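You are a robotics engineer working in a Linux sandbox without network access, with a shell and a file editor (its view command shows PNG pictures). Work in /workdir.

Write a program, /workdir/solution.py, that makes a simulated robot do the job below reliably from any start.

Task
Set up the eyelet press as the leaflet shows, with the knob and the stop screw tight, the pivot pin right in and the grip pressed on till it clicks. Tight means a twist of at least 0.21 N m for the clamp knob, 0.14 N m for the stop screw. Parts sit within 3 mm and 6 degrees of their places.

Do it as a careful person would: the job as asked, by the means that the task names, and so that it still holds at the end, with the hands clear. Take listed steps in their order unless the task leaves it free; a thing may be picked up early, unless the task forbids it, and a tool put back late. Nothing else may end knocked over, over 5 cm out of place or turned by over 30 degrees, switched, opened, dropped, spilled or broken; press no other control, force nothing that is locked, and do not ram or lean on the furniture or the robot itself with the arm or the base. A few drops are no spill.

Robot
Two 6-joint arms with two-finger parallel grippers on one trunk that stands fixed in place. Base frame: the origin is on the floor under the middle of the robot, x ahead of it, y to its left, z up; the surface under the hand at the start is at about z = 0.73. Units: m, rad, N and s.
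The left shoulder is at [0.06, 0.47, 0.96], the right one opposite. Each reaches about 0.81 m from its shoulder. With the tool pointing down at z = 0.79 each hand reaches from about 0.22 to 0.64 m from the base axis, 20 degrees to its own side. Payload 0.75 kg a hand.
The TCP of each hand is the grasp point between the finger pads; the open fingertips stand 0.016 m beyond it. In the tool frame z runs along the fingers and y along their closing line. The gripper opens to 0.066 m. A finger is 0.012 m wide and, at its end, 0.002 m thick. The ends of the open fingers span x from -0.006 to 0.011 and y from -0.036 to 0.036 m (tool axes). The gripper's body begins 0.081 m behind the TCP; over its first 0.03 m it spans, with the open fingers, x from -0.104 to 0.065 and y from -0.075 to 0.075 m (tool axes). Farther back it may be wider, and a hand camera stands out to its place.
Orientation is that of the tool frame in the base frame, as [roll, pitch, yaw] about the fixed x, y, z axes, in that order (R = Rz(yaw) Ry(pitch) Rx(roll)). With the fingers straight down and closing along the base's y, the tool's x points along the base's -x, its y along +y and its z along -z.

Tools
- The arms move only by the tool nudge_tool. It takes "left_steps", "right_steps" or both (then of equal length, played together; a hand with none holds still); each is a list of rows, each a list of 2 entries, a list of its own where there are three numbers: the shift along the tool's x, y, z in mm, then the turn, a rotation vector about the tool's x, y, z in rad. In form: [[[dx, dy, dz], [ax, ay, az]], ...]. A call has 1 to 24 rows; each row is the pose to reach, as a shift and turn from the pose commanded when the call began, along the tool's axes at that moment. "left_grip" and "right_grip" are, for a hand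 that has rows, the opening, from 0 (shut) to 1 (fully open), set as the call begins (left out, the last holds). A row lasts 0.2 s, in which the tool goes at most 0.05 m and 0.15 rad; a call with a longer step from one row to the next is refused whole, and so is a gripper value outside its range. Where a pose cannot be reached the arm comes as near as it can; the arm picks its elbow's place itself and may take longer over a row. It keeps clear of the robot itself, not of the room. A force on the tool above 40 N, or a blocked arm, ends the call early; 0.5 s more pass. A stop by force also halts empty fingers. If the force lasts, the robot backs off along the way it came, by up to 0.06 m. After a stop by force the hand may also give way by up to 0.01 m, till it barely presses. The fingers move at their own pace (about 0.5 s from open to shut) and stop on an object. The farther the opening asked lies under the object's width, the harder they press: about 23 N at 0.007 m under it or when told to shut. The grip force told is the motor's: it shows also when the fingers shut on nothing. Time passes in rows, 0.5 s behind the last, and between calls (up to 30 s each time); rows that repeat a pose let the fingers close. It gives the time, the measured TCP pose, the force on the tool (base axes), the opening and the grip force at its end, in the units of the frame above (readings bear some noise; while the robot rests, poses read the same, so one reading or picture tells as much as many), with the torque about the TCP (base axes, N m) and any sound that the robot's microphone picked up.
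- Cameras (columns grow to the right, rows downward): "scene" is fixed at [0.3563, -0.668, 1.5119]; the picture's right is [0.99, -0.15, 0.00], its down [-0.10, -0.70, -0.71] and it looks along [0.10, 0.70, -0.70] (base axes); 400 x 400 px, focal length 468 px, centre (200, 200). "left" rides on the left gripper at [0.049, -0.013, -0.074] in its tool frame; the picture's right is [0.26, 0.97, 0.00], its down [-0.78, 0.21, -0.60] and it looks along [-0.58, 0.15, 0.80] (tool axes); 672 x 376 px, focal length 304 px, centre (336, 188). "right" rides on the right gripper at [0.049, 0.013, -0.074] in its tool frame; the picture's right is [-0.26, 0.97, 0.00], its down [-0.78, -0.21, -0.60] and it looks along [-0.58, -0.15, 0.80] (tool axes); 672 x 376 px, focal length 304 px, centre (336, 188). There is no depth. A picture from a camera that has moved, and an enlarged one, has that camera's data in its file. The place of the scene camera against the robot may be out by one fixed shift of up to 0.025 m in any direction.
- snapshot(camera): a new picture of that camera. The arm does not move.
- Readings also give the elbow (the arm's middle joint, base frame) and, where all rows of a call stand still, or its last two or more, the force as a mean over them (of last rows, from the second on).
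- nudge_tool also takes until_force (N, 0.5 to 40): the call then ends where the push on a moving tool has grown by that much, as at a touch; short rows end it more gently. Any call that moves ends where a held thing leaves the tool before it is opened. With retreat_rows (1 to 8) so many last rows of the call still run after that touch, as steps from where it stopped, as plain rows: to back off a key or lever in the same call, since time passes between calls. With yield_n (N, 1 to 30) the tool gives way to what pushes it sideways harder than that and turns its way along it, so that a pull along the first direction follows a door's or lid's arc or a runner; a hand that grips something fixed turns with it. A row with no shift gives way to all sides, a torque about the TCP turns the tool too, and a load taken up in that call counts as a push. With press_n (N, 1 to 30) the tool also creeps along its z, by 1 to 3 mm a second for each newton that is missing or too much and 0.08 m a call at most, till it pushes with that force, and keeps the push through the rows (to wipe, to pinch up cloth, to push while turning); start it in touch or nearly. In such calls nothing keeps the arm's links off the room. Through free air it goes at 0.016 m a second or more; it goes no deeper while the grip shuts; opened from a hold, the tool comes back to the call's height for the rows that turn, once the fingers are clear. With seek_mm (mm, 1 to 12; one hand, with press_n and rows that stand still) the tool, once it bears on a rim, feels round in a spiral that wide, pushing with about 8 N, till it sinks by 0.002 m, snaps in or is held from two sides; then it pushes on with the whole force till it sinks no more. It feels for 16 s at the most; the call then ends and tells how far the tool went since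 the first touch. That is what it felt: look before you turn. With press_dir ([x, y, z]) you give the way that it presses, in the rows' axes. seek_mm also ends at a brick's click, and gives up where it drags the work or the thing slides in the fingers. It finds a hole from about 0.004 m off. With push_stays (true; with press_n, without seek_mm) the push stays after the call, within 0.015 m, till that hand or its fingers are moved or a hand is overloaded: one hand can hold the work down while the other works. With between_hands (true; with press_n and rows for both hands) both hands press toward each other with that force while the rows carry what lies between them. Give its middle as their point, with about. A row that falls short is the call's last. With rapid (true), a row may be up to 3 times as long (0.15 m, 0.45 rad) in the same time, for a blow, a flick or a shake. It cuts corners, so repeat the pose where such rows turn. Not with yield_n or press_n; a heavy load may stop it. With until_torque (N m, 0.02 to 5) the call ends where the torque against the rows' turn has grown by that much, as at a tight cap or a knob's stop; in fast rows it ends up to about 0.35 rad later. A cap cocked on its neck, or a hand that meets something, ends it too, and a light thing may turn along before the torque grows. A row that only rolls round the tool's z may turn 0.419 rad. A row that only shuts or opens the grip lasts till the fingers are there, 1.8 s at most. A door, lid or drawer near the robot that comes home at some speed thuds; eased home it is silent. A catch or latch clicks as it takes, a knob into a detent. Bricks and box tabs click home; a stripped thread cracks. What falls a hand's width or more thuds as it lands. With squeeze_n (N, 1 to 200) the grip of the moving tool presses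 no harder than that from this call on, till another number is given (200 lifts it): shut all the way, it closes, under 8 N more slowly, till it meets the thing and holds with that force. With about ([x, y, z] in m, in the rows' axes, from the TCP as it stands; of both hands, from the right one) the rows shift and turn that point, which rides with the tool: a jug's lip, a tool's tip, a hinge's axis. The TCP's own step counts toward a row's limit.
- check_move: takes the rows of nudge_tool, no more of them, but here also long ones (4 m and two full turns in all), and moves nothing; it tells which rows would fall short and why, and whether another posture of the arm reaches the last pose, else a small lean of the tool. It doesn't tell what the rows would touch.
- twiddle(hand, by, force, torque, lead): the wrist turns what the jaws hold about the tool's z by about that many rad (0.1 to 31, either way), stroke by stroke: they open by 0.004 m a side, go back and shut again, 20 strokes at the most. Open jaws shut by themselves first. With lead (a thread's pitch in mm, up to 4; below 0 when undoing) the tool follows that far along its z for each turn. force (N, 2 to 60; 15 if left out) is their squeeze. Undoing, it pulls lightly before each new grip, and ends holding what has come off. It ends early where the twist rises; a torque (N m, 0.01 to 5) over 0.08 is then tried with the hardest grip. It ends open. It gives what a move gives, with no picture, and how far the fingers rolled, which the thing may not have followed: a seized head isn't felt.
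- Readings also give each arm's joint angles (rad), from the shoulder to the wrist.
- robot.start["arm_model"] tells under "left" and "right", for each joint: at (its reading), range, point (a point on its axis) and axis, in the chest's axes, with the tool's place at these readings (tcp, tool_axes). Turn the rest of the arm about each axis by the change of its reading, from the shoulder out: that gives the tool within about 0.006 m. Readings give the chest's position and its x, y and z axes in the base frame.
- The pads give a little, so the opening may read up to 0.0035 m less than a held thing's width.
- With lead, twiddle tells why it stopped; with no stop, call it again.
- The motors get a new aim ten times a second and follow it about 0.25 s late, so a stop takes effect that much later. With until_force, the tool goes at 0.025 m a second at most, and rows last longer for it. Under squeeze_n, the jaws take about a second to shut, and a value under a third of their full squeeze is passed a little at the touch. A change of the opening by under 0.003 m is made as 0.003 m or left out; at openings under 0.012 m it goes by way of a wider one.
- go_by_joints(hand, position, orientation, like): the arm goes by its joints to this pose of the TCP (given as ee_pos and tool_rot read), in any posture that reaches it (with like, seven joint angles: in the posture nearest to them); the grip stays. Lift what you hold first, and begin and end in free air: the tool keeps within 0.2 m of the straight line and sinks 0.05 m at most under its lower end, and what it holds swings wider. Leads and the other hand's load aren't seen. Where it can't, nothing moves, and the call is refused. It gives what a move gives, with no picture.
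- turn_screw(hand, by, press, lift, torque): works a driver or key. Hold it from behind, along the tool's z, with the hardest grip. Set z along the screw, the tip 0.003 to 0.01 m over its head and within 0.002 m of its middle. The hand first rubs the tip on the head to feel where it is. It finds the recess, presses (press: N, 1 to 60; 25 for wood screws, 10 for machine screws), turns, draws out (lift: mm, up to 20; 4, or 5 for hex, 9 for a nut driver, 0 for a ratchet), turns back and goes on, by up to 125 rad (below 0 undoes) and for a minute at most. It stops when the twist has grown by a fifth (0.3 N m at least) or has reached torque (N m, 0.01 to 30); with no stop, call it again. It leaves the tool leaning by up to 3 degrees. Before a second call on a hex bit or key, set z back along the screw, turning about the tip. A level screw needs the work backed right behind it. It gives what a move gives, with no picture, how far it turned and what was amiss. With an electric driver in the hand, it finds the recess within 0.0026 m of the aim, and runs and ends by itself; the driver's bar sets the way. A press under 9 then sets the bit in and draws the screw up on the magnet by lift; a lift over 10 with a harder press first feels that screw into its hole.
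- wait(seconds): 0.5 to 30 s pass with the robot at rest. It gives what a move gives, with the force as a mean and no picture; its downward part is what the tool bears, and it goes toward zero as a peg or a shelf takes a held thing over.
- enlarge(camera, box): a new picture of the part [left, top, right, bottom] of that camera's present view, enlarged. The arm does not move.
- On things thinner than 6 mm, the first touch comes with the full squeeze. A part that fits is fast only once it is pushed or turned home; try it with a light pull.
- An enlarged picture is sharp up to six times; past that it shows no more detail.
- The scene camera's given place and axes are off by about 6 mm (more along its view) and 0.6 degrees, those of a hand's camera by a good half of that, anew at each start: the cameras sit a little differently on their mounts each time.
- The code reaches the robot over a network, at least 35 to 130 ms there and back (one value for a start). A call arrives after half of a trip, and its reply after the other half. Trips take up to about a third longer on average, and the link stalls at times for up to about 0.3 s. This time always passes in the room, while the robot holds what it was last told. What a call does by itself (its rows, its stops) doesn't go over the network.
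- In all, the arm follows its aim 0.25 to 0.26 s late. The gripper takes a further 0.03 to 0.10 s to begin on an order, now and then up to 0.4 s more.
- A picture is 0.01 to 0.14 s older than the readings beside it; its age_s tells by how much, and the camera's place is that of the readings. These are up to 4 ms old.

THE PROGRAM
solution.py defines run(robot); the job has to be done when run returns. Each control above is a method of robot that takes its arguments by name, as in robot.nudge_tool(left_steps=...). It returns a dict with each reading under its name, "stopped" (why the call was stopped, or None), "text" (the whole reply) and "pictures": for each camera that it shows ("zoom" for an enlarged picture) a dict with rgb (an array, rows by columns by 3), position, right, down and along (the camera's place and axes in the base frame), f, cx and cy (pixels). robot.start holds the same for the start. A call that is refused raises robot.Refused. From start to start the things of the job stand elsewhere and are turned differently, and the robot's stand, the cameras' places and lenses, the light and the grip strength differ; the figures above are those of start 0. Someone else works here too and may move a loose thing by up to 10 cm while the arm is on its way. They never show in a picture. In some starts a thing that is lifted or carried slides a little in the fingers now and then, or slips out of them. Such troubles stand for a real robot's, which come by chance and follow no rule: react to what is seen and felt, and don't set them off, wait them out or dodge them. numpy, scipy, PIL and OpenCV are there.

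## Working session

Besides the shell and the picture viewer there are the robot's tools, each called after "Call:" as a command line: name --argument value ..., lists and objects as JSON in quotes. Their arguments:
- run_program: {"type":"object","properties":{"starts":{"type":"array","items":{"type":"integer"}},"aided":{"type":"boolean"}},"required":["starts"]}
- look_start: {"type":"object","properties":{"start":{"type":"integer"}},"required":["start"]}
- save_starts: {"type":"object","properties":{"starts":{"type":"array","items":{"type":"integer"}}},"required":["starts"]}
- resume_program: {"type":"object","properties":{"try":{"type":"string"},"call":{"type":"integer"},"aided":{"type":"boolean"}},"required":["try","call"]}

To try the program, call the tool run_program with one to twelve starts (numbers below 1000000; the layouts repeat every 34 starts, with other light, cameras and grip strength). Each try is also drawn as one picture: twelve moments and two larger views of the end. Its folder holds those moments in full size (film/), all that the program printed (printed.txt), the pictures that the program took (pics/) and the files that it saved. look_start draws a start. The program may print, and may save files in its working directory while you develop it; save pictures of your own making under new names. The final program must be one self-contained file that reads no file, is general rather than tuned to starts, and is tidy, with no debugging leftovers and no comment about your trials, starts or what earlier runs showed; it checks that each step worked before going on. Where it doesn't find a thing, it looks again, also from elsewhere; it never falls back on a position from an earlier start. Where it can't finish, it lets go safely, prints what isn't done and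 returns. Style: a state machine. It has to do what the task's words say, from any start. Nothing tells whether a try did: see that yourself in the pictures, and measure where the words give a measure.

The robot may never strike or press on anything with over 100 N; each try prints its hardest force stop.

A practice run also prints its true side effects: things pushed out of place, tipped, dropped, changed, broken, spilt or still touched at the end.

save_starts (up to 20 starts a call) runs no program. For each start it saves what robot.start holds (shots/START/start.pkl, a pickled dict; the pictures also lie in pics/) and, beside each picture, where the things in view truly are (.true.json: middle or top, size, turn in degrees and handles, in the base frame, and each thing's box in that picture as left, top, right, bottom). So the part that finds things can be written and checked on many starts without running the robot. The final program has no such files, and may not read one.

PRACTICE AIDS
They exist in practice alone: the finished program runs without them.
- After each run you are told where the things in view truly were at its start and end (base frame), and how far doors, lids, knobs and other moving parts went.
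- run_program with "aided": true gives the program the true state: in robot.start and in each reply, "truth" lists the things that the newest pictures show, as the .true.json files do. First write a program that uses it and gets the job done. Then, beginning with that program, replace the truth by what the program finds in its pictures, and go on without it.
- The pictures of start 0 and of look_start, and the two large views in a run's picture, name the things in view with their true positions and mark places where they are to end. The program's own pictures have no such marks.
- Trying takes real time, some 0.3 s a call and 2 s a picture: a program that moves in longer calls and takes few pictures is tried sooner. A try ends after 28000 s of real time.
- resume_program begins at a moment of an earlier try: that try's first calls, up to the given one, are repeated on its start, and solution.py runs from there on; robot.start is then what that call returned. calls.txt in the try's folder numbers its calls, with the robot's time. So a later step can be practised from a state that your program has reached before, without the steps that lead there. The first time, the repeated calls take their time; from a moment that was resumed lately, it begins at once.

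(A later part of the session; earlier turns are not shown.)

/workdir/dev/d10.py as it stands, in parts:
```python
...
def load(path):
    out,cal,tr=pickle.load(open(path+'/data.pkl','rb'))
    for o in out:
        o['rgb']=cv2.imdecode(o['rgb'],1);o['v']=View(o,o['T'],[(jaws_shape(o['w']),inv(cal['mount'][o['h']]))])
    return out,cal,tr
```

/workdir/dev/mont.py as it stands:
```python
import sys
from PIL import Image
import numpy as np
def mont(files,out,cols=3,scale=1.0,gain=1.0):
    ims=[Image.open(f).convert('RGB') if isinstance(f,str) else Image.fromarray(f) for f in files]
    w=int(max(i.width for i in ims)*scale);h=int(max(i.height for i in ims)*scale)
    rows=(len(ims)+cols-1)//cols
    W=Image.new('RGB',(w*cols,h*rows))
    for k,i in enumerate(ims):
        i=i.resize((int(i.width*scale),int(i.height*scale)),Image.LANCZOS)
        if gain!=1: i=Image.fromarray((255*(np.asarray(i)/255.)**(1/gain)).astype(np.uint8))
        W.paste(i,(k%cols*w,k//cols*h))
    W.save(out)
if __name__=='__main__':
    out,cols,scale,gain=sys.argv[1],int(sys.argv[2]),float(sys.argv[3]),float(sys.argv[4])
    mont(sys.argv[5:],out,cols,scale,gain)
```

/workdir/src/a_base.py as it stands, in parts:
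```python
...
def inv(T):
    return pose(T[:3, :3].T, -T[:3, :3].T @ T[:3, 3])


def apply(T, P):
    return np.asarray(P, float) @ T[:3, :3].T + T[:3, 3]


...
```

```bash
cd /workdir && cat > rg.sh <<'EOF'
# rg.sh run start from to : log lines between call numbers
awk -v a=$3 -v b=$4 '{n=substr($1,2)+0; if(n>=a&&n<=b)print}' runs/$1_start$2/log.txt | sed "s/  */ /g; s/\[ /[/g; s/ \]/]/g; s/{'foot_top_z': //" | grep -vE "${X:-record| press | near |STATE}" | grep -E "${G:-.}" | cut -c1-${W:-150}
EOF
G="stroke|yaw|seated knob" bash rg.sh 027 0 300 400 | tail -42; echo; G="stroke|yaw|seated screw" bash rg.sh 027 0 980 1030 | tail -24;  echo; G="stroke|yaw|seated knob" bash rg.sh 027 2 340 400 | tail -24
```

```text
[301] stroke 1.52 28 28 26.6 [0.39, -0.22, 0.22] [-13.3, -20.3, 5.2]
[305] stroke 1.23 28 28 26.3 [0.31, -0.31, 0.15] [-12.5, -18.3, 6.0]
[309] stroke 0.939 28 28 26.6 [0.31, -0.27, 0.18] [-16.2, -22.6, 5.8]
[313] stroke 0.647 28 28 26.6 [0.26, -0.24, 0.23] [-11.1, -16.9, 3.9]
[316] yaw -146.0
[318] stroke 0.355 28 28 26.6 [0.01, 0.01, 0.56] [-10.9, -17.7, 4.4]
[321] yaw 146.0
[323] stroke 0.0636 28 28 26.6 [0.0, -0.04, 0.51] [-12.3, -19.5, 4.1]
[326] yaw 144.0
[328] stroke 0 28 28 26.6 [0.2, -0.17, 0.62] [-13.6, -19.1, 5.3]
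[331] yaw 142.0
[334] stroke 0 8 8 26.6 [-0.06, -0.08, 0.15] [10.8, 8.7, -6.4]
[336] yaw 139.0
[339] stroke 0 8 8 26.6 [-0.15, -0.34, 0.24] [7.9, 5.0, -7.8]
[341] yaw 135.0
[344] stroke 0 8 8 26.6 [-0.15, 0.22, 0.26] [12.9, 10.1, -5.4]
[346] yaw 132.0
[349] stroke 0 8 8 26.3 [-0.03, -0.2, 0.16] [8.0, 5.5, -5.3]
[351] yaw 130.0
[354] stroke 0 8 8 26.3 [-0.02, -0.12, 0.18] [8.9, 5.9, -6.6]
[356] yaw 127.0
[359] stroke 0 8 8 26.3 [-0.18, 0.33, 0.22] [12.6, 9.6, -6.0]
[361] yaw 124.0
[364] stroke 0 8 8 26.6 [0.04, -0.34, 0.15] [7.1, 4.5, -6.2]
[366] yaw 122.0
[369] stroke 0 8 8 26.6 [-0.07, 0.34, 0.22] [9.1, 7.7, -6.1]
[371] yaw 120.0
[378] seated knob 0.681 443 [0.11 -0.17 0.21] [0.01 -0.01 0.] 0.866
[378] TRUE knob [-54.07 -1.97 25.09] yaw 120.0 tilt 0 [0.736, 0.775]}
[387] stroke 0.208 28 28 26.6 [-0.09, 0.05, 0.43] [-6.8, -12.1, 3.7]
[390] yaw 119.0
[392] stroke 0 28 28 26.6 [0.18, -0.18, 0.48] [-14.2, -21.1, 6.1]
[395] yaw 117.0
[397] stroke 0 28 28 26.6 [0.06, -0.08, 0.46] [-8.8, -15.0, 5.0]
[400] yaw 116.0

[980] stroke 0 30 30 20.5 [0.21, -0.16, 0.44] [-14.1, -16.8, 1.2]
[983] yaw -83
[985] stroke 0 30 30 20.5 [0.21, -0.06, 0.31] [-14.0, -17.5, 2.7]
[988] yaw -83
[991] stroke 0 8 8 20.5 [-0.09, 0.29, 0.32] [17.6, 8.1, -1.2]
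[993] yaw -83
[996] stroke 0 8 8 20.5 [0.03, 0.25, 0.22] [17.1, 9.6, -2.1]
[998] yaw -83
[1001] stroke 0 8 8 20.5 [0.01, 0.24, 0.18] [17.3, 9.5, -3.6]
[1003] yaw -82
[1006] stroke 0 8 8 20.5 [-0.09, 0.19, 0.16] [18.0, 8.9, -2.8]
[1008] yaw -83
[1011] stroke 0 8 8 20.5 [-0.13, 0.21, 0.3] [16.9, 9.7, -1.7]
[1013] yaw -83
[1016] stroke 0 8 8 20.5 [-0.05, 0.28, 0.24] [16.6, 8.6, -2.7]
[1018] yaw -83
[1021] stroke 0 8 8 20.5 [-0.01, 0.25, 0.22] [16.6, 7.6, -2.7]
[1023] yaw -83
[1026] stroke 0 8 8 20.5 [-0.12, 0.22, 0.26] [17.7, 9.4, -1.6]
[1028] yaw -83

[347] stroke 0.487 26 26 26.6 [0.07, -0.11, 0.39] [-15.7, -22.4, 4.8]
[350] yaw 147.0
[352] stroke 0.217 26 26 26.6 [0.06, -0.1, 0.32] [-15.2, -22.4, 4.8]
[355] yaw 146.0
[357] stroke 0 26 26 26.6 [0.09, -0.11, 0.33] [-15.0, -22.3, 4.9]
[360] yaw 144.0
[362] stroke 0 26 26 26.6 [0.06, -0.09, 0.28] [-16.5, -23.5, 5.5]
[365] yaw 143.0
[367] stroke 0 8 8 26.6 [-0.45, 0.07, 0.17] [13.6, 10.5, -5.1]
[369] yaw 133.0
[371] stroke 0 8 8 26.3 [0.25, -0.17, 0.36] [8.3, 6.6, -5.6]
[373] yaw 129.0
[375] stroke 0 8 8 26.3 [-0.03, -0.16, 0.22] [6.2, 4.7, -3.6]
[377] yaw 126.0
[379] stroke 0 8 8 26.3 [0.27, -0.1, 0.21] [4.9, 3.0, -6.5]
[381] yaw 122.0
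[383] stroke 0 8 8 26.3 [0.06, -0.31, 0.21] [5.8, 5.1, -6.5]
[385] yaw 119.0
[387] stroke 0 8 8 26.6 [-0.3, 0.09, 0.25] [13.7, 11.6, -5.2]
[389] yaw 116.0
[391] stroke 0 8 8 26.6 [-0.29, 0.11, 0.23] [16.9, 13.6, -5.9]
[393] yaw 112.0
[395] stroke 0 8 8 26.3 [-0.31, 0.13, 0.31] [17.4, 13.4, -6.1]
[397] yaw 109.0
```

```bash
cd /workdir && for s in 0 2 9; do echo "== $s"; grep -E "\]   yaw|seated (knob|screw)" runs/027_start$s/log.txt | awk '{if($2=="yaw")printf "%d ",$3; else printf "\n%s %s: ",$3,$0~/knob/?"k":"s"}' ; echo; done | cut -c1-120; G="stroke" bash rg.sh 027 2 300 345 | tail -4;  G="stroke" bash rg.sh 027 0 900 985 | tail -8;G="stroke|yaw" bash rg.sh 027 9 480 750 | tail -60 | awk '{if($2=="yaw")printf " yaw %s",$3; else printf "\n%s",$0}'; grep -h "gripped" runs/027_*/log.txt | head -20 | cut -c1-40 | tr '\n' ';'
```

```text
== 0

knob k: -146 146 144 142 139 135 132 130 127 124 122 120 
knob k: 119 117 116 114 112 110 108 107 105 104 102 
knob k: 101 100 99 98 97 96 95 94 93 91 90 
knob k: 90 89 88 87 86 85 84 84 83 82 82 
knob k: 81 80 80 79 79 78 78 78 77 77 
knob k: 77 76 76 76 75 75 75 74 74 73 
knob k: 73 73 73 72 72 72 71 71 71 70 70 
knob k: 70 69 69 69 68 68 67 67 67 
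knob k: 
screw s: 152 41 -70 -83 -83 -83 -83 -82 -83 -83 -83 -83 -83 
screw s: -83 -83 -83 -83 -83 -83 -83 -83 -83 -83 
screw s: -83 -83 -83 -83 -83 -83 -83 -83 -83 
screw s: -83 -83 -83 -83 -83 -83 -83 -83 -83 
screw s: -83 -83 -83 -83 -83 -83 -83 -83 -83 
screw s: -83 -83 -83 -83 -83 -83 -83 -83 -83 
screw s: -83 -83 -83 -83 -83 -83 -83 -83 -83 
screw s: -83 -83 -83 -83 -83 -83 -83 -83 -83 
screw s: -83 -83 -83 -83 -83 -83 -83 -83 -83 
screw s: -83 -83 -83 -83 -83 -83 -83 -83 -83 -83 -83 
screw s: -83 -83 -83 -83 -83 -83 -83 -83 -83 
screw s: -83 -83 -83 -83 -83 -83 -83 -83 -83 
screw s: -83 -83 -83 -83 -83 -83 -83 -83 -83 
== 2

knob k: 162 147 146 144 143 133 129 126 122 119 116 112 109 
knob k: 108 108 107 107 104 102 100 98 96 94 91 89 
knob k: 89 89 88 88 86 85 83 82 81 79 78 77 
knob k: 77 77 77 77 76 75 74 72 71 70 68 67 
knob k: 67 67 67 67 65 64 63 62 62 61 60 59 
knob k: 59 59 59 59 59 58 57 57 57 56 55 55 
knob k: 55 55 55 55 54 54 53 53 52 52 52 
knob k: 52 52 52 52 52 51 51 50 50 49 49 48 
knob k: 48 48 48 48 47 47 46 45 45 44 44 
knob k: 44 44 44 44 43 43 42 42 42 41 41 41 
knob k: 41 41 41 41 41 40 40 40 39 39 39 39 
knob k: 39 39 39 39 38 38 38 38 38 37 37 
knob k: 37 37 37 37 37 37 37 37 36 36 36 36 
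== 9

knob k: 107 106 105 103 102 101 97 93 91 87 85 83 80 79 
knob k: 78 77 77 77 76 75 73 71 71 
knob k: 
screw s: -150 74 -61 -92 -121 -151 -178 
screw s: 
[330] stroke 1.57 26 26 26.6 [0.13, -0.15, 0.18] [-17.3, -23.1, 6.9]
[334] stroke 1.3 26 26 26.6 [0.02, -0.12, 0.26] [-15.8, -22.6, 4.5]
[338] stroke 1.03 26 26 26.6 [0.41, -0.3, 0.21] [-11.6, -21.3, 3.4]
[342] stroke 0.758 26 26 26.6 [0.32, -0.18, 0.36] [-16.1, -23.3, 4.9]
[953] stroke 1.69 30 30 20.5 [0.3, -0.03, 0.15] [-14.7, -17.4, 4.2]
[957] stroke 1.38 30 30 20.5 [0.45, -0.05, 0.21] [-10.8, -14.2, 1.0]
[961] stroke 1.07 30 30 20.5 [0.28, -0.03, 0.22] [-12.4, -15.2, 1.6]
[965] stroke 0.754 30 30 20.5 [0.26, -0.25, 0.18] [-15.4, -17.3, 2.1]
[970] stroke 0.441 30 30 20.5 [0.33, -0.31, 0.24] [-9.6, -14.9, 0.2]
[975] stroke 0.129 30 30 20.5 [0.29, -0.14, 0.33] [-12.3, -16.2, 1.2]
[980] stroke 0 30 30 20.5 [0.21, -0.16, 0.44] [-14.1, -16.8, 1.2]
[985] stroke 0 30 30 20.5 [0.21, -0.06, 0.31] [-14.0, -17.5, 2.7]

[538] stroke 0 8 8 26.5 [-0.03, 0.1, 0.51] [-0.3, -7.9, 6.1] yaw 91
[542] stroke 0 8 8 26.5 [-0.13, 0.18, 0.53] [-0.4, -7.6, 6.9] yaw 87
[546] stroke 0 8 8 26.1 [0.3, 0.01, 0.6] [-1.2, -9.3, 5.9] yaw 85
[550] stroke 0 8 8 26.5 [0.13, 0.11, 0.49] [-1.9, -9.1, 7.1] yaw 83
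[554] stroke 0 8 8 26.1 [0.14, 0.05, 0.53] [-0.8, -9.8, 7.6] yaw 80
[558] stroke 0 8 8 26.1 [0.27, 0.14, 0.48] [-0.3, -7.8, 5.5] yaw 79
[567] TRUE knob [-59.58 2.23 25.11] yaw 79 tilt 0 [0.736, 0.775]}
[578] stroke 0.512 22 22 26.5 [0.26, 0.01, 0.57] [-4.9, -12.8, 4.5] yaw 78
[583] stroke 0.283 22 22 26.5 [0.24, -0.02, 0.54] [-4.2, -13.1, 6.5] yaw 77
[588] stroke 0.0536 22 22 26.5 [0.31, -0.16, 0.56] [-4.9, -12.1, 4.7] yaw 77
[593] stroke 0 22 22 26.5 [0.37, -0.11, 0.51] [-4.2, -12.1, 3.0] yaw 77
[598] stroke 0 22 22 26.5 [0.4, -0.11, 0.58] [-4.6, -12.8, 3.7] yaw 76
[603] stroke 0 8 8 26.1 [0.11, 0.15, 0.34] [1.8, -4.1, 6.2] yaw 75
[607] stroke 0 8 8 26.5 [0.13, 0.19, 0.51] [-0.2, -6.1, 5.1] yaw 73
[611] stroke 0 8 8 26.5 [0.02, 0.08, 0.49] [1.3, -6.4, 4.0] yaw 71
[615] stroke 0 0 8 26.5 [-0.2, 0.27, 0.08] [-2.4, -3.9, 3.4] yaw 71
[625] TRUE knob [-59.54 2.25 25.11] yaw 71 tilt 0 [0.736, 0.775]}
[652] TRUE screw [0.94 -34.5 134.06] yaw 172.0 tilt 0 [0.847, 0.88]}
[661] stroke 5.12 36 36 20.7 [-0.27, 0.31, 0.02] [12.5, 14.3, -0.1]
[665] stroke 4.75 36 36 20.7 [-0.28, 0.37, 0.02] [9.7, 12.0, 2.7]
[669] stroke 4.37 36 36 20.7 [0.24, -0.05, 0.03] [7.4, 9.4, 0.4]
[673] stroke 4 36 36 20.7 [-0.28, 0.36, 0.0] [11.3, 13.3, 1.1]
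[677] stroke 3.62 36 36 20.7 [0.26, -0.06, 0.03] [7.5, 9.1, 0.2]
[681] stroke 3.25 36 36 20.7 [0.05, 0.11, 0.04] [9.6, 11.3, -0.7]
[685] stroke 2.87 36 36 20.7 [-0.25, 0.34, 0.05] [10.8, 12.3, 1.5]
[689] stroke 2.5 36 36 20.7 [0.33, -0.12, 0.01] [6.2, 6.8, 0.2]
[693] stroke 2.12 36 36 20.7 [-0.2, 0.33, 0.05] [10.7, 12.4, 1.1]
[697] stroke 1.75 36 36 20.7 [-0.29, 0.29, 0.03] [9.6, 12.9, 0.6]
[701] stroke 1.37 36 36 20.7 [-0.24, 0.33, 0.03] [11.1, 12.9, 0.3]
[705] stroke 0.996 36 36 20.7 [0.3, -0.15, 0.0] [1.5, 4.0, 0.3]
[709] stroke 0.621 36 36 20.7 [0.37, -0.16, 0.06] [1.9, 2.2, 0.3] yaw -150.0
[714] stroke 0.246 36 36 20.7 [0.19, -0.02, 0.03] [8.8, 9.2, 0.1] yaw 74
[719] stroke 0 36 36 20.7 [0.31, -0.1, 0.0] [6.0, 8.2, 1.3] yaw -61
[724] stroke 0 8 8 20.7 [-0.1, 0.23, 0.01] [-10.2, -12.6, 4.5] yaw -92
[728] stroke 0 8 8 20.3 [-0.29, 0.35, 0.03] [-3.7, -4.2, 5.8] yaw -121.0
[732] stroke 0 8 8 20.7 [-0.14, 0.22, 0.01] [-2.8, -5.4, 6.8] yaw -151.0
[736] stroke 0 7 8 20.7 [0.35, -0.32, -0.08] [-4.3, -4.3, -0.5] yaw -178.0
[745] TRUE screw [0.97 -34.31 128.1] yaw -178.0 tilt 0 [0.841, 0.874]}[79] gripped shoe 29.5 22.6;[99] gripped shoe 29.5 23.1;[133] gripped die 20.5 22.7;[154] gripped die 20.5 23.1;[172] gripped die 20.5 23.3;[207] gripped knob 26.6 23.3;[853] gripped screw 20.9 23;[874] gripped screw 20.9 22.6;[80] gripped shoe 29.6 33;[115] gripped die 20.4 33.2;[127] gripped shoe 29.4 31.1;[148] gripped shoe 29.4 31.3;[178] gripped die 20.4 30.2;[208] gripped knob 4.2 30.9;[227] gripped knob 26.6 31.1;[107] gripped spring 20.7 30;[125] gripped shoe 29.6 30.1;[148] gripped shoe 29.6 30.4;[195] gripped knob 4.3 30.2;[228] gripped die 20.7 29.9;
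```

```bash
cd /workdir && for s in 0 2 9; do echo "== $s"; for n in knob screw; do G="(TRUE|seated) $n" bash rg.sh 027 $s 0 2000 | head -4; done; done; G="stroke" bash rg.sh 027 9 400 535 | awk '{printf "%s:%s ",$3,$9}'; echo;  G="stroke" bash rg.sh 027 0 200 332 | awk '{printf "%s:%s ",$3,$9}'; echo; G="stroke" bash rg.sh 027 0 880 1100 | awk '{printf "%s:%s ",$3,$9}'; echo; G="stroke" bash rg.sh 027 2 200 365 | awk '{printf "%s:%s ",$3,$9}'; sed -n '530,540p' runs/027_start9/calls.txt | cut -c1-200; ls runs/027_start9; cat runs/027_start9/printed.txt
```

```text
== 0
[228] seated knob 0.725 505 [0.13 -0.1 6.19] [0.13 -0.21 0.] 0.872
[228] TRUE knob [-53.94 -2.11 31.14] yaw 167.0 tilt 0 [0.742, 0.781]}
[378] seated knob 0.681 443 [0.11 -0.17 0.21] [0.01 -0.01 0.] 0.866
[378] TRUE knob [-54.07 -1.97 25.09] yaw 120.0 tilt 0 [0.736, 0.775]}
[895] seated screw 0.734 363 [-0.18 -0.2 5.75] [-1.45 0.82 0.] 0.911
[895] TRUE screw [5.57 -39. 134.21] yaw -83 tilt 0 [0.847, 0.88]}
[1032] seated screw 0.752 304 [-0.43 -0.36 -0.17] [-1.38 1.13 0.] 0.835
[1032] TRUE screw [5.59 -38.94 128.11] yaw -83 tilt 0 [0.841, 0.874]}
== 2
[247] seated knob 0.797 517 [0.15 0.35 6.45] [0.06 -0.07 0.] 0.93
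[247] TRUE knob [-56.67 -2.94 30.57] yaw 159.0 tilt 0 [0.742, 0.781]}
[404] seated knob 0.786 447 [-0.06 0.21 0.47] [-0.06 -0.18 0.] 0.879
[404] TRUE knob [-56.61 -2.94 24.49] yaw 109.0 tilt 0 [0.736, 0.775]}
== 9
[387] seated knob 0.712 474 [0.07 -0.57 6.73] [-0.11 -0. 0.] 0.834
[387] TRUE knob [-59.66 2.23 31.13] yaw 118.0 tilt 0 [0.742, 0.781]}
[567] seated knob 0.728 434 [0.15 -0.55 0.51] [0.28 0.1 -0.] 0.822
[567] TRUE knob [-59.58 2.23 25.11] yaw 79 tilt 0 [0.736, 0.775]}
[652] seated screw 0.691 344 [0.52 -0.71 5.12] [-1.3 -0.59 0.] 0.846
[652] TRUE screw [0.94 -34.5 134.06] yaw 172.0 tilt 0 [0.847, 0.88]}
[745] seated screw 0.699 298 [-0.14 0.32 -0.81] [1.6 1.39 -0.] 0.722
[745] TRUE screw [0.97 -34.31 128.1] yaw -178.0 tilt 0 [0.841, 0.874]}
6.5:0.26] 6.27:0.27] 6.04:0.31] 5.81:0.27] 5.58:0.24] 5.35:0.26] 5.12:0.22] 4.89:0.27] 4.66:0.19] 4.43:0.27] 4.2:0.24] 3.98:0.19] 3.75:0.26] 3.52:0.25] 3.29:0.28] 3.06:0.22] 2.83:0.27] 2.6:0.28] 2.37:0.23] 2.14:0.29] 1.91:0.26] 1.68:0.25] 1.45:0.25] 1.23:0.29] 0.996:0.29] 0.767:0.48] 0.538:0.5] 0.309:0.51] 0.0796:0.48] 0:0.53] 0:0.46] 0:0.25] 0:0.54] 
6.19:0.2] 5.9:0.16] 5.61:0.19] 5.31:0.12] 5.02:0.14] 4.73:0.22] 4.44:0.07] 4.15:0.18] 3.86:0.2] 3.56:0.13] 3.27:0.18] 2.98:0.19] 2.69:0.21] 2.4:0.14] 2.11:0.18] 1.81:0.18] 1.52:0.22] 1.23:0.15] 0.939:0.18] 0.647:0.23] 0.355:0.56] 0.0636:0.51] 0:0.62] 
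5.75:0.19] 5.44:0.25] 5.13:0.15] 4.82:0.25] 4.5:0.22] 4.19:0.18] 3.88:0.19] 3.57:0.19] 3.25:0.26] 2.94:0.18] 2.63:0.21] 2.32:0.2] 2:0.1] 1.69:0.15] 1.38:0.21] 1.07:0.22] 0.754:0.18] 0.441:0.24] 0.129:0.33] 0:0.44] 0:0.31] 0:0.32] 0:0.22] 0:0.18] 0:0.16] 0:0.3] 0:0.24] 0:0.22] 0:0.26] 0:0.46] 0:0.39] 0:0.31] 0:0.24] 0:0.23] 0:0.24] 0:0.26] 0:0.26] 0:0.31] 0:0.28] 
6.45:0.02] 6.17:0.22] 5.9:0.12] 5.63:0.16] 5.36:0.23] 5.09:0.17] 4.82:0.25] 4.55:0.19] 4.28:0.23] 4.01:0.21] 3.74:0.15] 3.47:0.16] 3.2:0.22] 2.92:0.23] 2.65:0.15] 2.38:0.23] 2.11:0.23] 1.84:0.21] 1.57:0.18] 1.3:0.26] 1.03:0.21] 0.758:0.36] 0.487:0.39] 0.217:0.32] 0:0.33] 0:0.28] 530 1436.7 s nudge_tool
531 1441.0 s nudge_tool
532 1441.1 s enlarge
533 1450.3 s nudge_tool
534 1454.7 s nudge_tool
535 1458.0 s nudge_tool
536 1458.1 s enlarge
537 1467.8 s nudge_tool
538 1472.1 s nudge_tool
539 1475.5 s nudge_tool
540 1475.6 s enlarge
calls.txt
dbg
film
film.png
log.txt
pics
printed.txt
solution.py
state_end.pkl
state_sur.pkl
Giving up: the spring was not found
Not fitted, or not confirmed: spring, ram, lever, pin, grip
```

```bash
cd /workdir && for r in 019 020 021; do echo == $r; grep -E "yaw|FT|STOP|SWEEP" runs/${r}_start17/log.txt | sed "s/  */ /g; s/\[ /[/g; s/ \]/]/g; s/{'foot_top_z': //; s/pinch.*//" | cut -c1-110 | tail -22; done
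```

```text
== 019
[228] STOPPED twiddle the twist at the wrist rose to the torque asked for
[228] FT left F [1.8 -4.57 0.6] M [0.3 0.25 0.06] 
[229] TRUE knob [-61.74 -2.18 30.59] yaw -151.0 tilt 0 [0.742, 0.781]}
== 020
[261] FT 5 w0 26.8 ff 10 left F [-0.74 -6.49 -2.2] M [0.29 -0.11 0.32] 
[265] TRUE knob [-61.74 -2.18 29.59] yaw 1 tilt 0 [0.741, 0.78]}
[268] FT 6 w0 27.2 ff 8 left F [0.69 -8.42 -4.3] M [0.35 -0.2 0.28] 
[272] TRUE knob [-61.74 -2.18 29.59] yaw -99 tilt 0 [0.74, 0.779]}
[275] FT 7 w0 26.8 ff 9 left F [0.13 -10.14 -4.9] M [0.3 -0.18 0.33] 
[279] TRUE knob [-61.74 -2.18 29.59] yaw 161.0 tilt 0 [0.74, 0.779]}
[282] FT 8 w0 27.2 ff 10 left F [2.49 -11.55 -6.5] M [0.2 -0.09 0.22] 
[286] TRUE knob [-61.74 -2.18 28.59] yaw 62 tilt 0 [0.74, 0.779]}
[289] FT 9 w0 26.8 ff 9 left F [2.07 -8.2 -7.6] M [0.22 -0.34 0.13] 
[293] TRUE knob [-61.74 -2.18 28.59] yaw -39 tilt 0 [0.739, 0.778]}
[296] FT 10 w0 26.8 ff 10 left F [2.36 -10.2 -4.7] M [0.14 -0.06 0.26] 
[300] TRUE knob [-61.74 -2.18 28.59] yaw -138.0 tilt 0 [0.739, 0.778]}
[303] FT 11 w0 27.0 ff 8 left F [1.68 -8.11 -5.9] M [0.29 -0.15 0.21] 
[307] TRUE knob [-61.74 -2.18 27.59] yaw 121.0 tilt 0 [0.739, 0.778]}
[310] FT 12 w0 27.0 ff 8 left F [1.05 -7.68 -6.7] M [0.25 -0.31 0.13] 
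[314] TRUE knob [-61.74 -2.18 27.59] yaw 22 tilt 0 [0.739, 0.778]}
[317] FT 13 w0 27.2 ff 10 left F [1.8 -7.02 -6.7] M [0.12 -0.24 0.12] 
[321] TRUE knob [-61.74 -2.18 27.59] yaw -78 tilt 0 [0.738, 0.777]}
[324] FT 14 w0 26.8 ff 8 left F [1.86 -12.14 -6.8] M [0.16 -0.23 0.16] 
[328] TRUE knob [-61.74 -2.18 27.59] yaw -178.0 tilt 0 [0.738, 0.777]}
[331] FT 15 w0 27.2 ff 8 left F [4.72 -16.51 -11.3] M [0.2 -0.3 0.18] 
[335] TRUE knob [-61.74 -2.18 26.59] yaw 82 tilt 0 [0.738, 0.777]}
== 021
[292] FT 27 ff 8 left F [3.04 -11.87 -7.4] M [0.18 -0.12 0.39] 
[294] yaw -133.0 [0.736, 0.775] 815.3
[295] FT 28 ff 8 left F [3.01 -12.48 -6.6] M [0.2 -0.13 0.4] 
[297] yaw -134.0 [0.736, 0.775] 826.8
[298] FT 29 ff 10 left F [4.98 -13.81 -9.] M [0.12 -0.23 0.18] 
[300] yaw -135.0 [0.736, 0.775] 838.0
[301] FT 30 ff 13 left F [2.87 -12.65 -5.3] M [0.2 -0.08 0.41] 
[303] yaw -139.0 [0.736, 0.775] 848.9
[304] FT 31 ff 16 left F [2.51 -11.97 -6.8] M [0.15 -0.03 0.47] 
[306] yaw -143.0 [0.736, 0.775] 860.0
[307] FT 32 ff 19 left F [4.15 -14.86 -7.4] M [0.25 -0.12 0.58] 
[309] yaw -146.0 [0.736, 0.775] 871.1
[310] FT 33 ff 26 left F [1.26 -10.58 -7.] M [0.15 -0.15 0.4] 
[312] yaw -151.0 [0.736, 0.775] 882.2
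[313] FT 34 ff 33 left F [1.49 -11.96 -8.8] M [0.24 -0.26 0.4] 
[315] yaw -158.0 [0.736, 0.775] 892.4
[316] FT 35 ff 33 left F [2.73 -12.83 -7.1] M [0.16 -0.06 0.65] 
[318] yaw -160.0 [0.736, 0.775] 902.9
[319] FT 36 ff 33 left F [0.95 -8.68 -5.7] M [0.31 -0.25 0.62] 
[321] yaw -161.0 [0.736, 0.775] 913.6
[322] FT 37 ff 33 left F [2.28 -13.04 -7.1] M [0.16 -0.01 0.7] 
[324] yaw -162.0 [0.736, 0.775] 924.2
```

```bash
cd /workdir && X=" press | near " bash rg.sh 027 17 105 175 | head -50; G="record|PLAN" X=zzz bash rg.sh 027 17 175 600; cd dev; python - <<'EOF'
import pickle
from util import *
d=pickle.load(open('../runs/027_start17/state_sur.pkl','rb'));P=d['cal']['press']
print(apply(inv(P),[.422,.479,.742]),apply(inv(P),[.419,.479,.742]))
EOF
```

```text
[106] seated shoe 0.871 613 [0.32 0.22 -0.48] [-0.07 -0. 0.] 0.816
[106] TRUE shoe [-33.9 -1.56 18.46] yaw -78 tilt 0 [0.744, 0.754]}
[106] STATE choosing shoe
[106] STATE fetching die
[106] PLAN die l c3.8+1.9 t50 | l c3.3+1.9 t50
[110] record die 0.725 [419.61 479.69 741.89] [0. 0. 1.] -1.21
[112] record die 0.715 [419.52 479.79 741.87] [0. -0. 1.] -0.986
[114] at part [-0.19 0.05 0.07]
[115] gripped die 20.4 33.2
[116] STOPPED nudge_tool stopped in row 10 (left hand): the held thing left the tool; the commanded pose is now the measured one
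[117] TROUBLE the die has slipped out
[117] STATE recovering die
[118] STATE choosing die
[118] STATE searching die
[121] try die 0.751 232 0.986 False [422.15 479.82 741.53] -0.0912
[123] try die 0.68 174 0.978 False [422.12 480.35 741.85] 0.25
[125] try die 0.644 144 0.969 False [421.86 480.57 742.04] 0.422
[128] try die 0.289 317 0.313 False [356.67 468.07 753.81] 12.8
[129] try die 0.769 143 0.993 False [422.69 481.15 743.22] 1.01
[131] try die 0.724 206 0.985 False [422.03 480.72 742.06] 0.463
[133] try die 0.686 138 0.973 False [422.32 480.46 741.11] -0.515
[136] try die 0.75 330 0.982 False [421.9 480.06 741.97] 0.327
[138] try die 0.661 148 0.97 False [422.45 480.37 741.38] -0.221
[140] try die 0.685 179 0.972 False [422.13 480.56 742.13] 0.514
[144] try die 0.222 326 0.774 False [307.36 263.1 742.14] 0.118
[145] try die 0.263 261 0.137 False [359.34 398.55 751.97] 11.2
[146] try die 0.339 279 0.979 False [128.3 463.67 741.48] 0.351
[147] try die 0.381 358 0.736 False [240.83 333.68 742.23] 0.804
[148] try die 0.295 122 0.0809 False [343.15 441.95 757.71] 16.8
[151] try die 0.206 280 0.428 False [132.27 447.58 740.64] -0.214
[152] try die 0.312 317 0.077 False [355.52 386.87 752.55] 11.4
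[153] try die 0.281 183 0.0549 False [343.36 440.1 755.9] 14.7
[154] try die 0.208 320 0.991 False [315.72 257.5 740.7] -0.0771
[155] try die 0.336 362 0.969 False [228.86 322.48 741.35] 0.3
[158] try die 0.834 324 0.986 False [422.71 479.84 742.16] 0.52
[161] try die 0.692 165 0.966 False [422.05 480.83 741.82] 0.235
[163] try die 0.722 171 0.975 False [421.8 480.52 742.24] 0.639
[167] try die 0.326 374 0.32 False [91.96 549.19 741.09] 0.0712
[168] try die 0.204 264 0.705 False [183.17 426.23 740.7] 0.0104
[169] try die 0.298 112 0.395 False [205.77 436.28 746.75] 4.83
[170] try die 0.407 238 1 False [283.9 502.91 742.68] 1.48
[171] try die 0.0872 325 0.908 False [164.43 554.15 741.02] 0.338
[174] try die 0.849 326 0.998 False [422.03 480.15 742.3] 0.678
[583] record die 0.551 [585.06 41.37 734.11] [0.86 0.05 0.51] 6.59
[583] PLAN die 
[583] PLAN die 
[583] PLAN die 
[0.11 0.35 0.01] [0.11 0.35 0.01]
```

```bash
cd /workdir && G="PLAN|TROUBLE|gripped|record|inspect" X=zzz bash rg.sh 027 9 98 380 | awk '!($2=="inspect" && p=="inspect"){print} {p=$2}' | cut -c1-130
```

```text
[99] record knob 0.612 [358.67 176.27 743.58] [0.81 0.59 0.] 0.998
[99] PLAN spring l c0.4+1.0 t20 | l c0.4+1.0 t20
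[101] record spring 0.636 [334.74 -72.85 757.16] [0. 0. 1.] -1.17
[103] record spring 0.633 [334.68 -72.92 757.17] [0. 0. 1.] -0.909
[107] gripped spring 20.7 30
[109] inspect spring 0.768 383 [-0.15 -0.03 -1.27] [0.32 -0.3 -0.12] 20.7
[118] record spring 0.68 [269.31 110.26 743.13] [-0. -0. 1.] -1.03
[118] PLAN shoe l c4.7+1.4 t30 | l c3.7+1.4 t30 | r c2.4+1.2 t10 | r c5.9+1.2 t10
[120] record shoe 0.705 [236.91 7.83 734.66] [0. 0. 1.] 0.669
[122] record shoe 0.767 [236.91 7.68 734.8] [0. 0. 1.] -0.134
[125] gripped shoe 29.6 30.1
[127] inspect shoe 0.842 302 [-0.17 -0.05 -0.9] [0.29 0.19 -0.17] 29.6
[127] PLAN shoe l c4.2+0.0 t30 | r c2.4+1.2 t10 | r c5.9+1.2 t10
[129] inspect shoe 0.849 302 [0.18 -0.14 -0.12] [-0.5 -0.33 0.29] 29.6
[135] record shoe 0.685 [248.95 20.03 734.81] [-0. -0. 1.] -0.64
[135] PLAN shoe r c2.3+1.2 t10 | r c5.9+1.2 t10
[141] record shoe 0.856 [249.17 20.07 734.71] [0. 0. 1.] 0.388
[143] record shoe 0.812 [248.63 19.99 734.58] [0. -0. 1.] 0.927
[148] gripped shoe 29.6 30.4
[150] inspect shoe 0.831 358 [0.12 -0.37 0.] [0.35 -0.12 -0.06] 29.6
[150] PLAN shoe r c5.6+0.0 t10
[154] inspect shoe 0.867 341 [0.58 0.26 1.69] [0.23 4.18 -0.01] 29.6
[185] PLAN knob l c12.1+11.3 t48 | l c1.2+11.3 t50
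[190] record knob 0.571 [357.52 176.13 743.56] [0.81 0.59 -0.] 0.49
[192] record knob 0.609 [357.54 176.26 743.57] [0.81 0.59 0.] 0.235
[195] gripped knob 4.3 30.2
[197] inspect knob 0.768 281 [1.54 0.18 0.63] [0.16 -0.56 -0.19] 4.3
[206] record knob 0.654 [249.91 30.06 749.34] [-0. -0. -1.] 0.929
[206] PLAN die l c4.6+1.2 t49 | l c2.4+1.2 t40 | r c1.5+1.9 t50 | r c3.7+1.9 t50
[208] TROUBLE the die is not where it was
[221] record die 0.677 [468.16 287.16 741.6] [-0. -0. 1.] -0.272
[221] PLAN die l c0.5+1.0 t20 | l c0.5+1.0 t20 | r c1.5+1.9 t50 | r c3.7+1.9 t50
[223] record die 0.711 [468.27 286.9 741.61] [0. 0. 1.] -0.13
[225] record die 0.7 [468.31 286.84 741.59] [0. 0. 1.] -0.0457
[228] gripped die 20.7 29.9
[230] inspect die 0.768 287 [0.32 0.11 -0.55] [-0.35 0.29 0.13] 20.7
[230] PLAN die l c0.6+0.0 t20 | r c1.5+1.9 t50 | r c3.7+1.9 t50
[233] inspect die 0.737 279 [1.02 -0.04 3.7] [0.31 -0.24 -0.11] 20.3
[239] record die 0.681 [251.63 -100.16 741.64] [-0. -0. 1.] -0.384
[239] PLAN die r c1.6+1.9 t50 | r c3.7+1.9 t50
[245] record die 0.664 [251.54 -99.92 741.66] [-0. 0. 1.] -0.311
[247] record die 0.682 [251.3 -100.02 741.64] [-0. 0. 1.] -0.189
[250] gripped die 20.3 29.9
[252] inspect die 0.757 284 [-0.37 0.05 -0.56] [-0.08 0.05 0.09] 20.3
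[252] PLAN die r c4.4+0.0 t50
[259] inspect die 0.825 277 [-0.36 -0.08 1.74] [0.06 -2.83 -0.07] 20.3
[310] PLAN knob l c3.5+6.9 t40 | l c1.8+6.9 t50 | l c0.7+1.4 t40 | l c1.6+1.4 t50
[316] record knob 0.56 [251.1 30.83 749.49] [-0. -0. -1.] 0.0704
[318] record knob 0.592 [251.02 30.64 749.44] [-0. 0. -1.] 0.436
[321] gripped knob 26.5 29.5
[323] inspect knob 0.69 344 [0.09 -0.12 -1.05] [-0.86 1.13 -0.71] 26.5
[323] PLAN knob l c2.0+0.0 t51 | l c0.7+1.4 t40 | l c1.6+1.4 t50
[326] inspect knob 0.636 333 [0.47 -0.02 -0.33] [0.37 -1.25 0.33] 26.5
[332] TROUBLE the knob is not where it was
[337] record knob 0.654 [442.95 298.56 743.53] [-0. -1. -0.] 1.42
[337] PLAN knob l c0.7+1.4 t40 | l c1.6+1.4 t50
[340] record knob 0.702 [442.79 298.28 743.52] [0. -1. 0.] 0.676
[342] record knob 0.709 [442.82 298.25 743.52] [0. -1. 0.] 0.545
[346] gripped knob 26.5 30.1
[348] inspect knob 0.787 295 [-0.42 0.17 -0.58] [-0.22 0. 0.26] 26.5
[348] PLAN knob l c1.6+0.0 t50
[352] inspect knob 0.727 275 [-0.17 0.13 0.36] [-0.07 -0.04 0.09] 26.5
```

```bash
cd /workdir && ls runs/027_start9/dbg | grep -E "^0(208|332|75|76|77)"; X=" press | near |STATE" bash rg.sh 027 9 745 790 | head -20; rm -f pics/m*.png; python dev/mont.py pics/m.png 3 0.62 1 runs/027_start9/dbg/{0208,0332,0753}*sharp*.jpg $(ls runs/027_start9/dbg/07[5-9]*survey.jpg | head -6); python - <<'EOF'
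import pickle
d=pickle.load(open('/workdir/runs/027_start9/state_end.pkl','rb'));print(d['extra']['return spring'])
EOF
```

```text
0208_076_sharp_die.jpg
0332_124_sharp_knob.jpg
0751_160_sharp_spring.jpg
0753_161_sharp_spring.jpg
0759_162_survey.jpg
0760_163_spring_try.jpg
0762_164_spring_conf.jpg
0765_165_survey.jpg
0766_166_spring_try.jpg
0769_167_spring_conf.jpg
0771_168_survey.jpg
0772_169_spring_try.jpg
0774_170_survey.jpg
0776_171_survey.jpg
0777_172_spring_try.jpg
0778_173_spring_try.jpg
0779_174_spring_try.jpg
[745] seated screw 0.699 298 [-0.14 0.32 -0.81] [1.6 1.39 -0.] 0.722
[745] TRUE screw [0.97 -34.31 128.1] yaw -178.0 tilt 0 [0.841, 0.874]}
[745] PLAN spring r c0.3+1.0 t20 | r c0.3+1.0 t20
[751] record spring 0.709 [269.74 110.23 743.11] [-0. 0. 1.] -0.652
[753] try spring 0.119 297 0 False [239.35 134.07 741.11] 0.123
[753] TROUBLE the spring is not where it was
[760] try spring 0.537 400 0.572 False [193.15 84.43 743.85] 0.73
[762] try spring 0.229 399 0.0948 False [212.8 82.69 740.65] 0.0776
[766] try spring 0.538 400 0.722 False [193.12 84.41 743.48] 0.378
[769] try spring 0.252 400 0.143 False [193.57 82.33 743.96] 0.899
[772] try spring 0.286 130 0.063 False [347.62 273.21 752.35] 11.4
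[777] try spring 0.158 269 0.148 False [340.37 217.75 752.91] 12.2
[778] try spring 0.246 308 0.0768 False [287.92 259.44 755.01] 11.7
[779] try spring 0.268 330 0.0914 False [296.39 261.05 755.32] 12.2
[780] try spring 0.201 400 0.152 False [308.42 248.18 753.05] 12.3
{'name': 'return spring', 'centre': [0.192, 0.086, 0.743], 'size': [0.021, 0.022, 0.026], 'yaw': 162.0, 'tilt': 0, 'foot_top_z': [0.73, 0.756]}
```

View /workdir/pics/m.png

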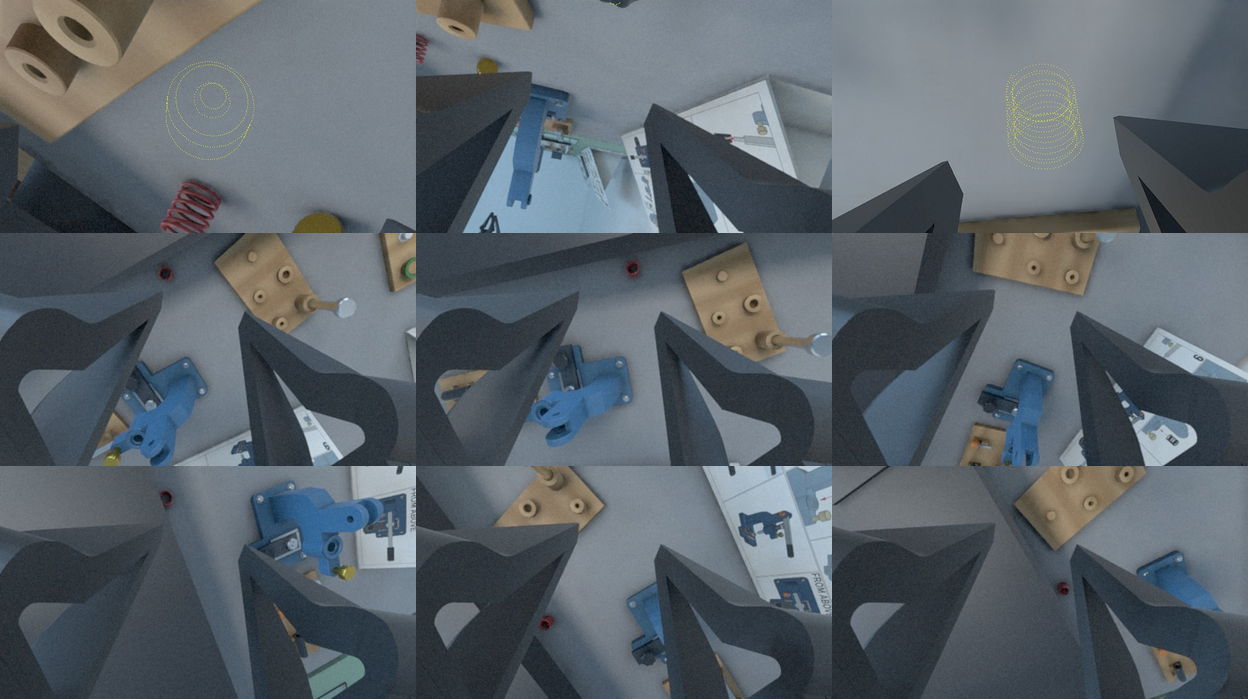

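```bash
cd /workdir && G="try|record" X=zzz bash rg.sh 027 9 30 99 | awk '$2=="record"||$4>0.42' | cut -c1-110; G="try|record" X=zzz bash rg.sh 027 17 575 585; ls runs/027_start9/dbg | grep -E "conf" | head -12 | tr '\n' ' '; rm -f pics/m*.png; python dev/mont.py pics/m.png 3 0.62 1 runs/027_start9/dbg/00*die_conf.jpg runs/027_start9/dbg/076*conf.jpg runs/027_start17/dbg/058*conf.jpg
```

```text
[44] try rest 0.621 343 0.827 False [388.81 -258.72 741.23] -1.31
[46] try rest 0.663 394 0.809 False [388.55 -258.38 740.8] -1.81
[46] record rest 0.663 [388.35 -258.68 742.37] [0. 0. 1.] 1.62
[50] try rack 0.764 346 0.972 False [293.07 239.39 751.53] 0.0268
[52] try rack 0.776 365 0.975 False [293.92 238.94 750.27] -1.26
[52] record rack 0.776 [293.68 239.13 751.28] [-0. 0. 1.] 1.05
[54] try shoe 0.561 153 0.337 False [583. 54.62 734.41] -0.434
[54] try shoe 0.535 172 0.299 False [385.27 36.91 748.32] 13.4
[54] try shoe 0.51 144 0.177 False [355.49 5.08 748.48] 13.4
[54] try shoe 0.47 155 0.223 False [355.5 12.61 748.62] 13.7
[56] try die 0.427 315 0.5 False [365.94 181.97 742.02] 0.973
[65] try screw 0.726 291 0.761 False [333.93 83.44 739.83] -0.9
[66] try spring 0.499 97 0.709 False [335.75 -69.43 756.75] 13.1
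[68] try screw 0.771 287 0.768 False [333.2 83.88 741.17] 0.433
[68] record screw 0.771 [333.33 83.7 740.65] [0.32 0.95 -0.] -0.54
[73] try spring 0.628 400 0.834 False [334.9 -72.46 757.87] 14.8
[73] record spring 0.628 [335.18 -72.15 757.03] [0. 0. 1.] -0.872
[77] try die 0.545 375 0.605 False [362.29 187.28 754.26] 13.2
[77] record die 0.545 [362.29 187.28 754.26] [0.81 0.59 0.04] -13.2
[79] try shoe 0.439 195 0.0984 False [238.96 268.97 746.47] 11.6
[79] try shoe 0.754 126 0.771 False [238.3 8.6 733.98] -1.19
[81] try knob 0.691 149 0.96 False [357.45 178.12 745.22] 1.86
[83] try shoe 0.744 400 0.84 False [237.96 7.96 734.52] -0.383
[83] record shoe 0.744 [237.9 8.1 734.76] [-0. 0. 1.] 0.248
[94] try knob 0.668 181 0.931 False [358.56 178.05 742.06] -1.68
[99] try knob 0.612 218 0.893 False [359.48 176.65 742.6] -0.977
[99] record knob 0.612 [358.67 176.27 743.58] [0.81 0.59 0.] 0.998
[577] try die 0.478 373 0.831 False [398.13 -272.55 752.36] 11.2
[579] try die 0.468 362 0.88 False [392.03 -273.23 742.34] 0.0169
[583] try die 0.551 315 0.892 False [585.06 41.37 734.11] -6.59
[583] record die 0.551 [585.06 41.37 734.11] [0.86 0.05 0.51] 6.59
0046_005_rest_conf.jpg 0052_008_rack_conf.jpg 0068_031_screw_conf.jpg 0073_032_spring_conf.jpg 0077_033_die_conf.jpg 0083_039_shoe_conf.jpg 0099_047_knob_conf.jpg 0221_085_die_conf.jpg 0337_127_knob_conf.jpg 0762_164_spring_conf.jpg 0769_167_spring_conf.jpg 0815_190_spring_conf.jpg 
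```

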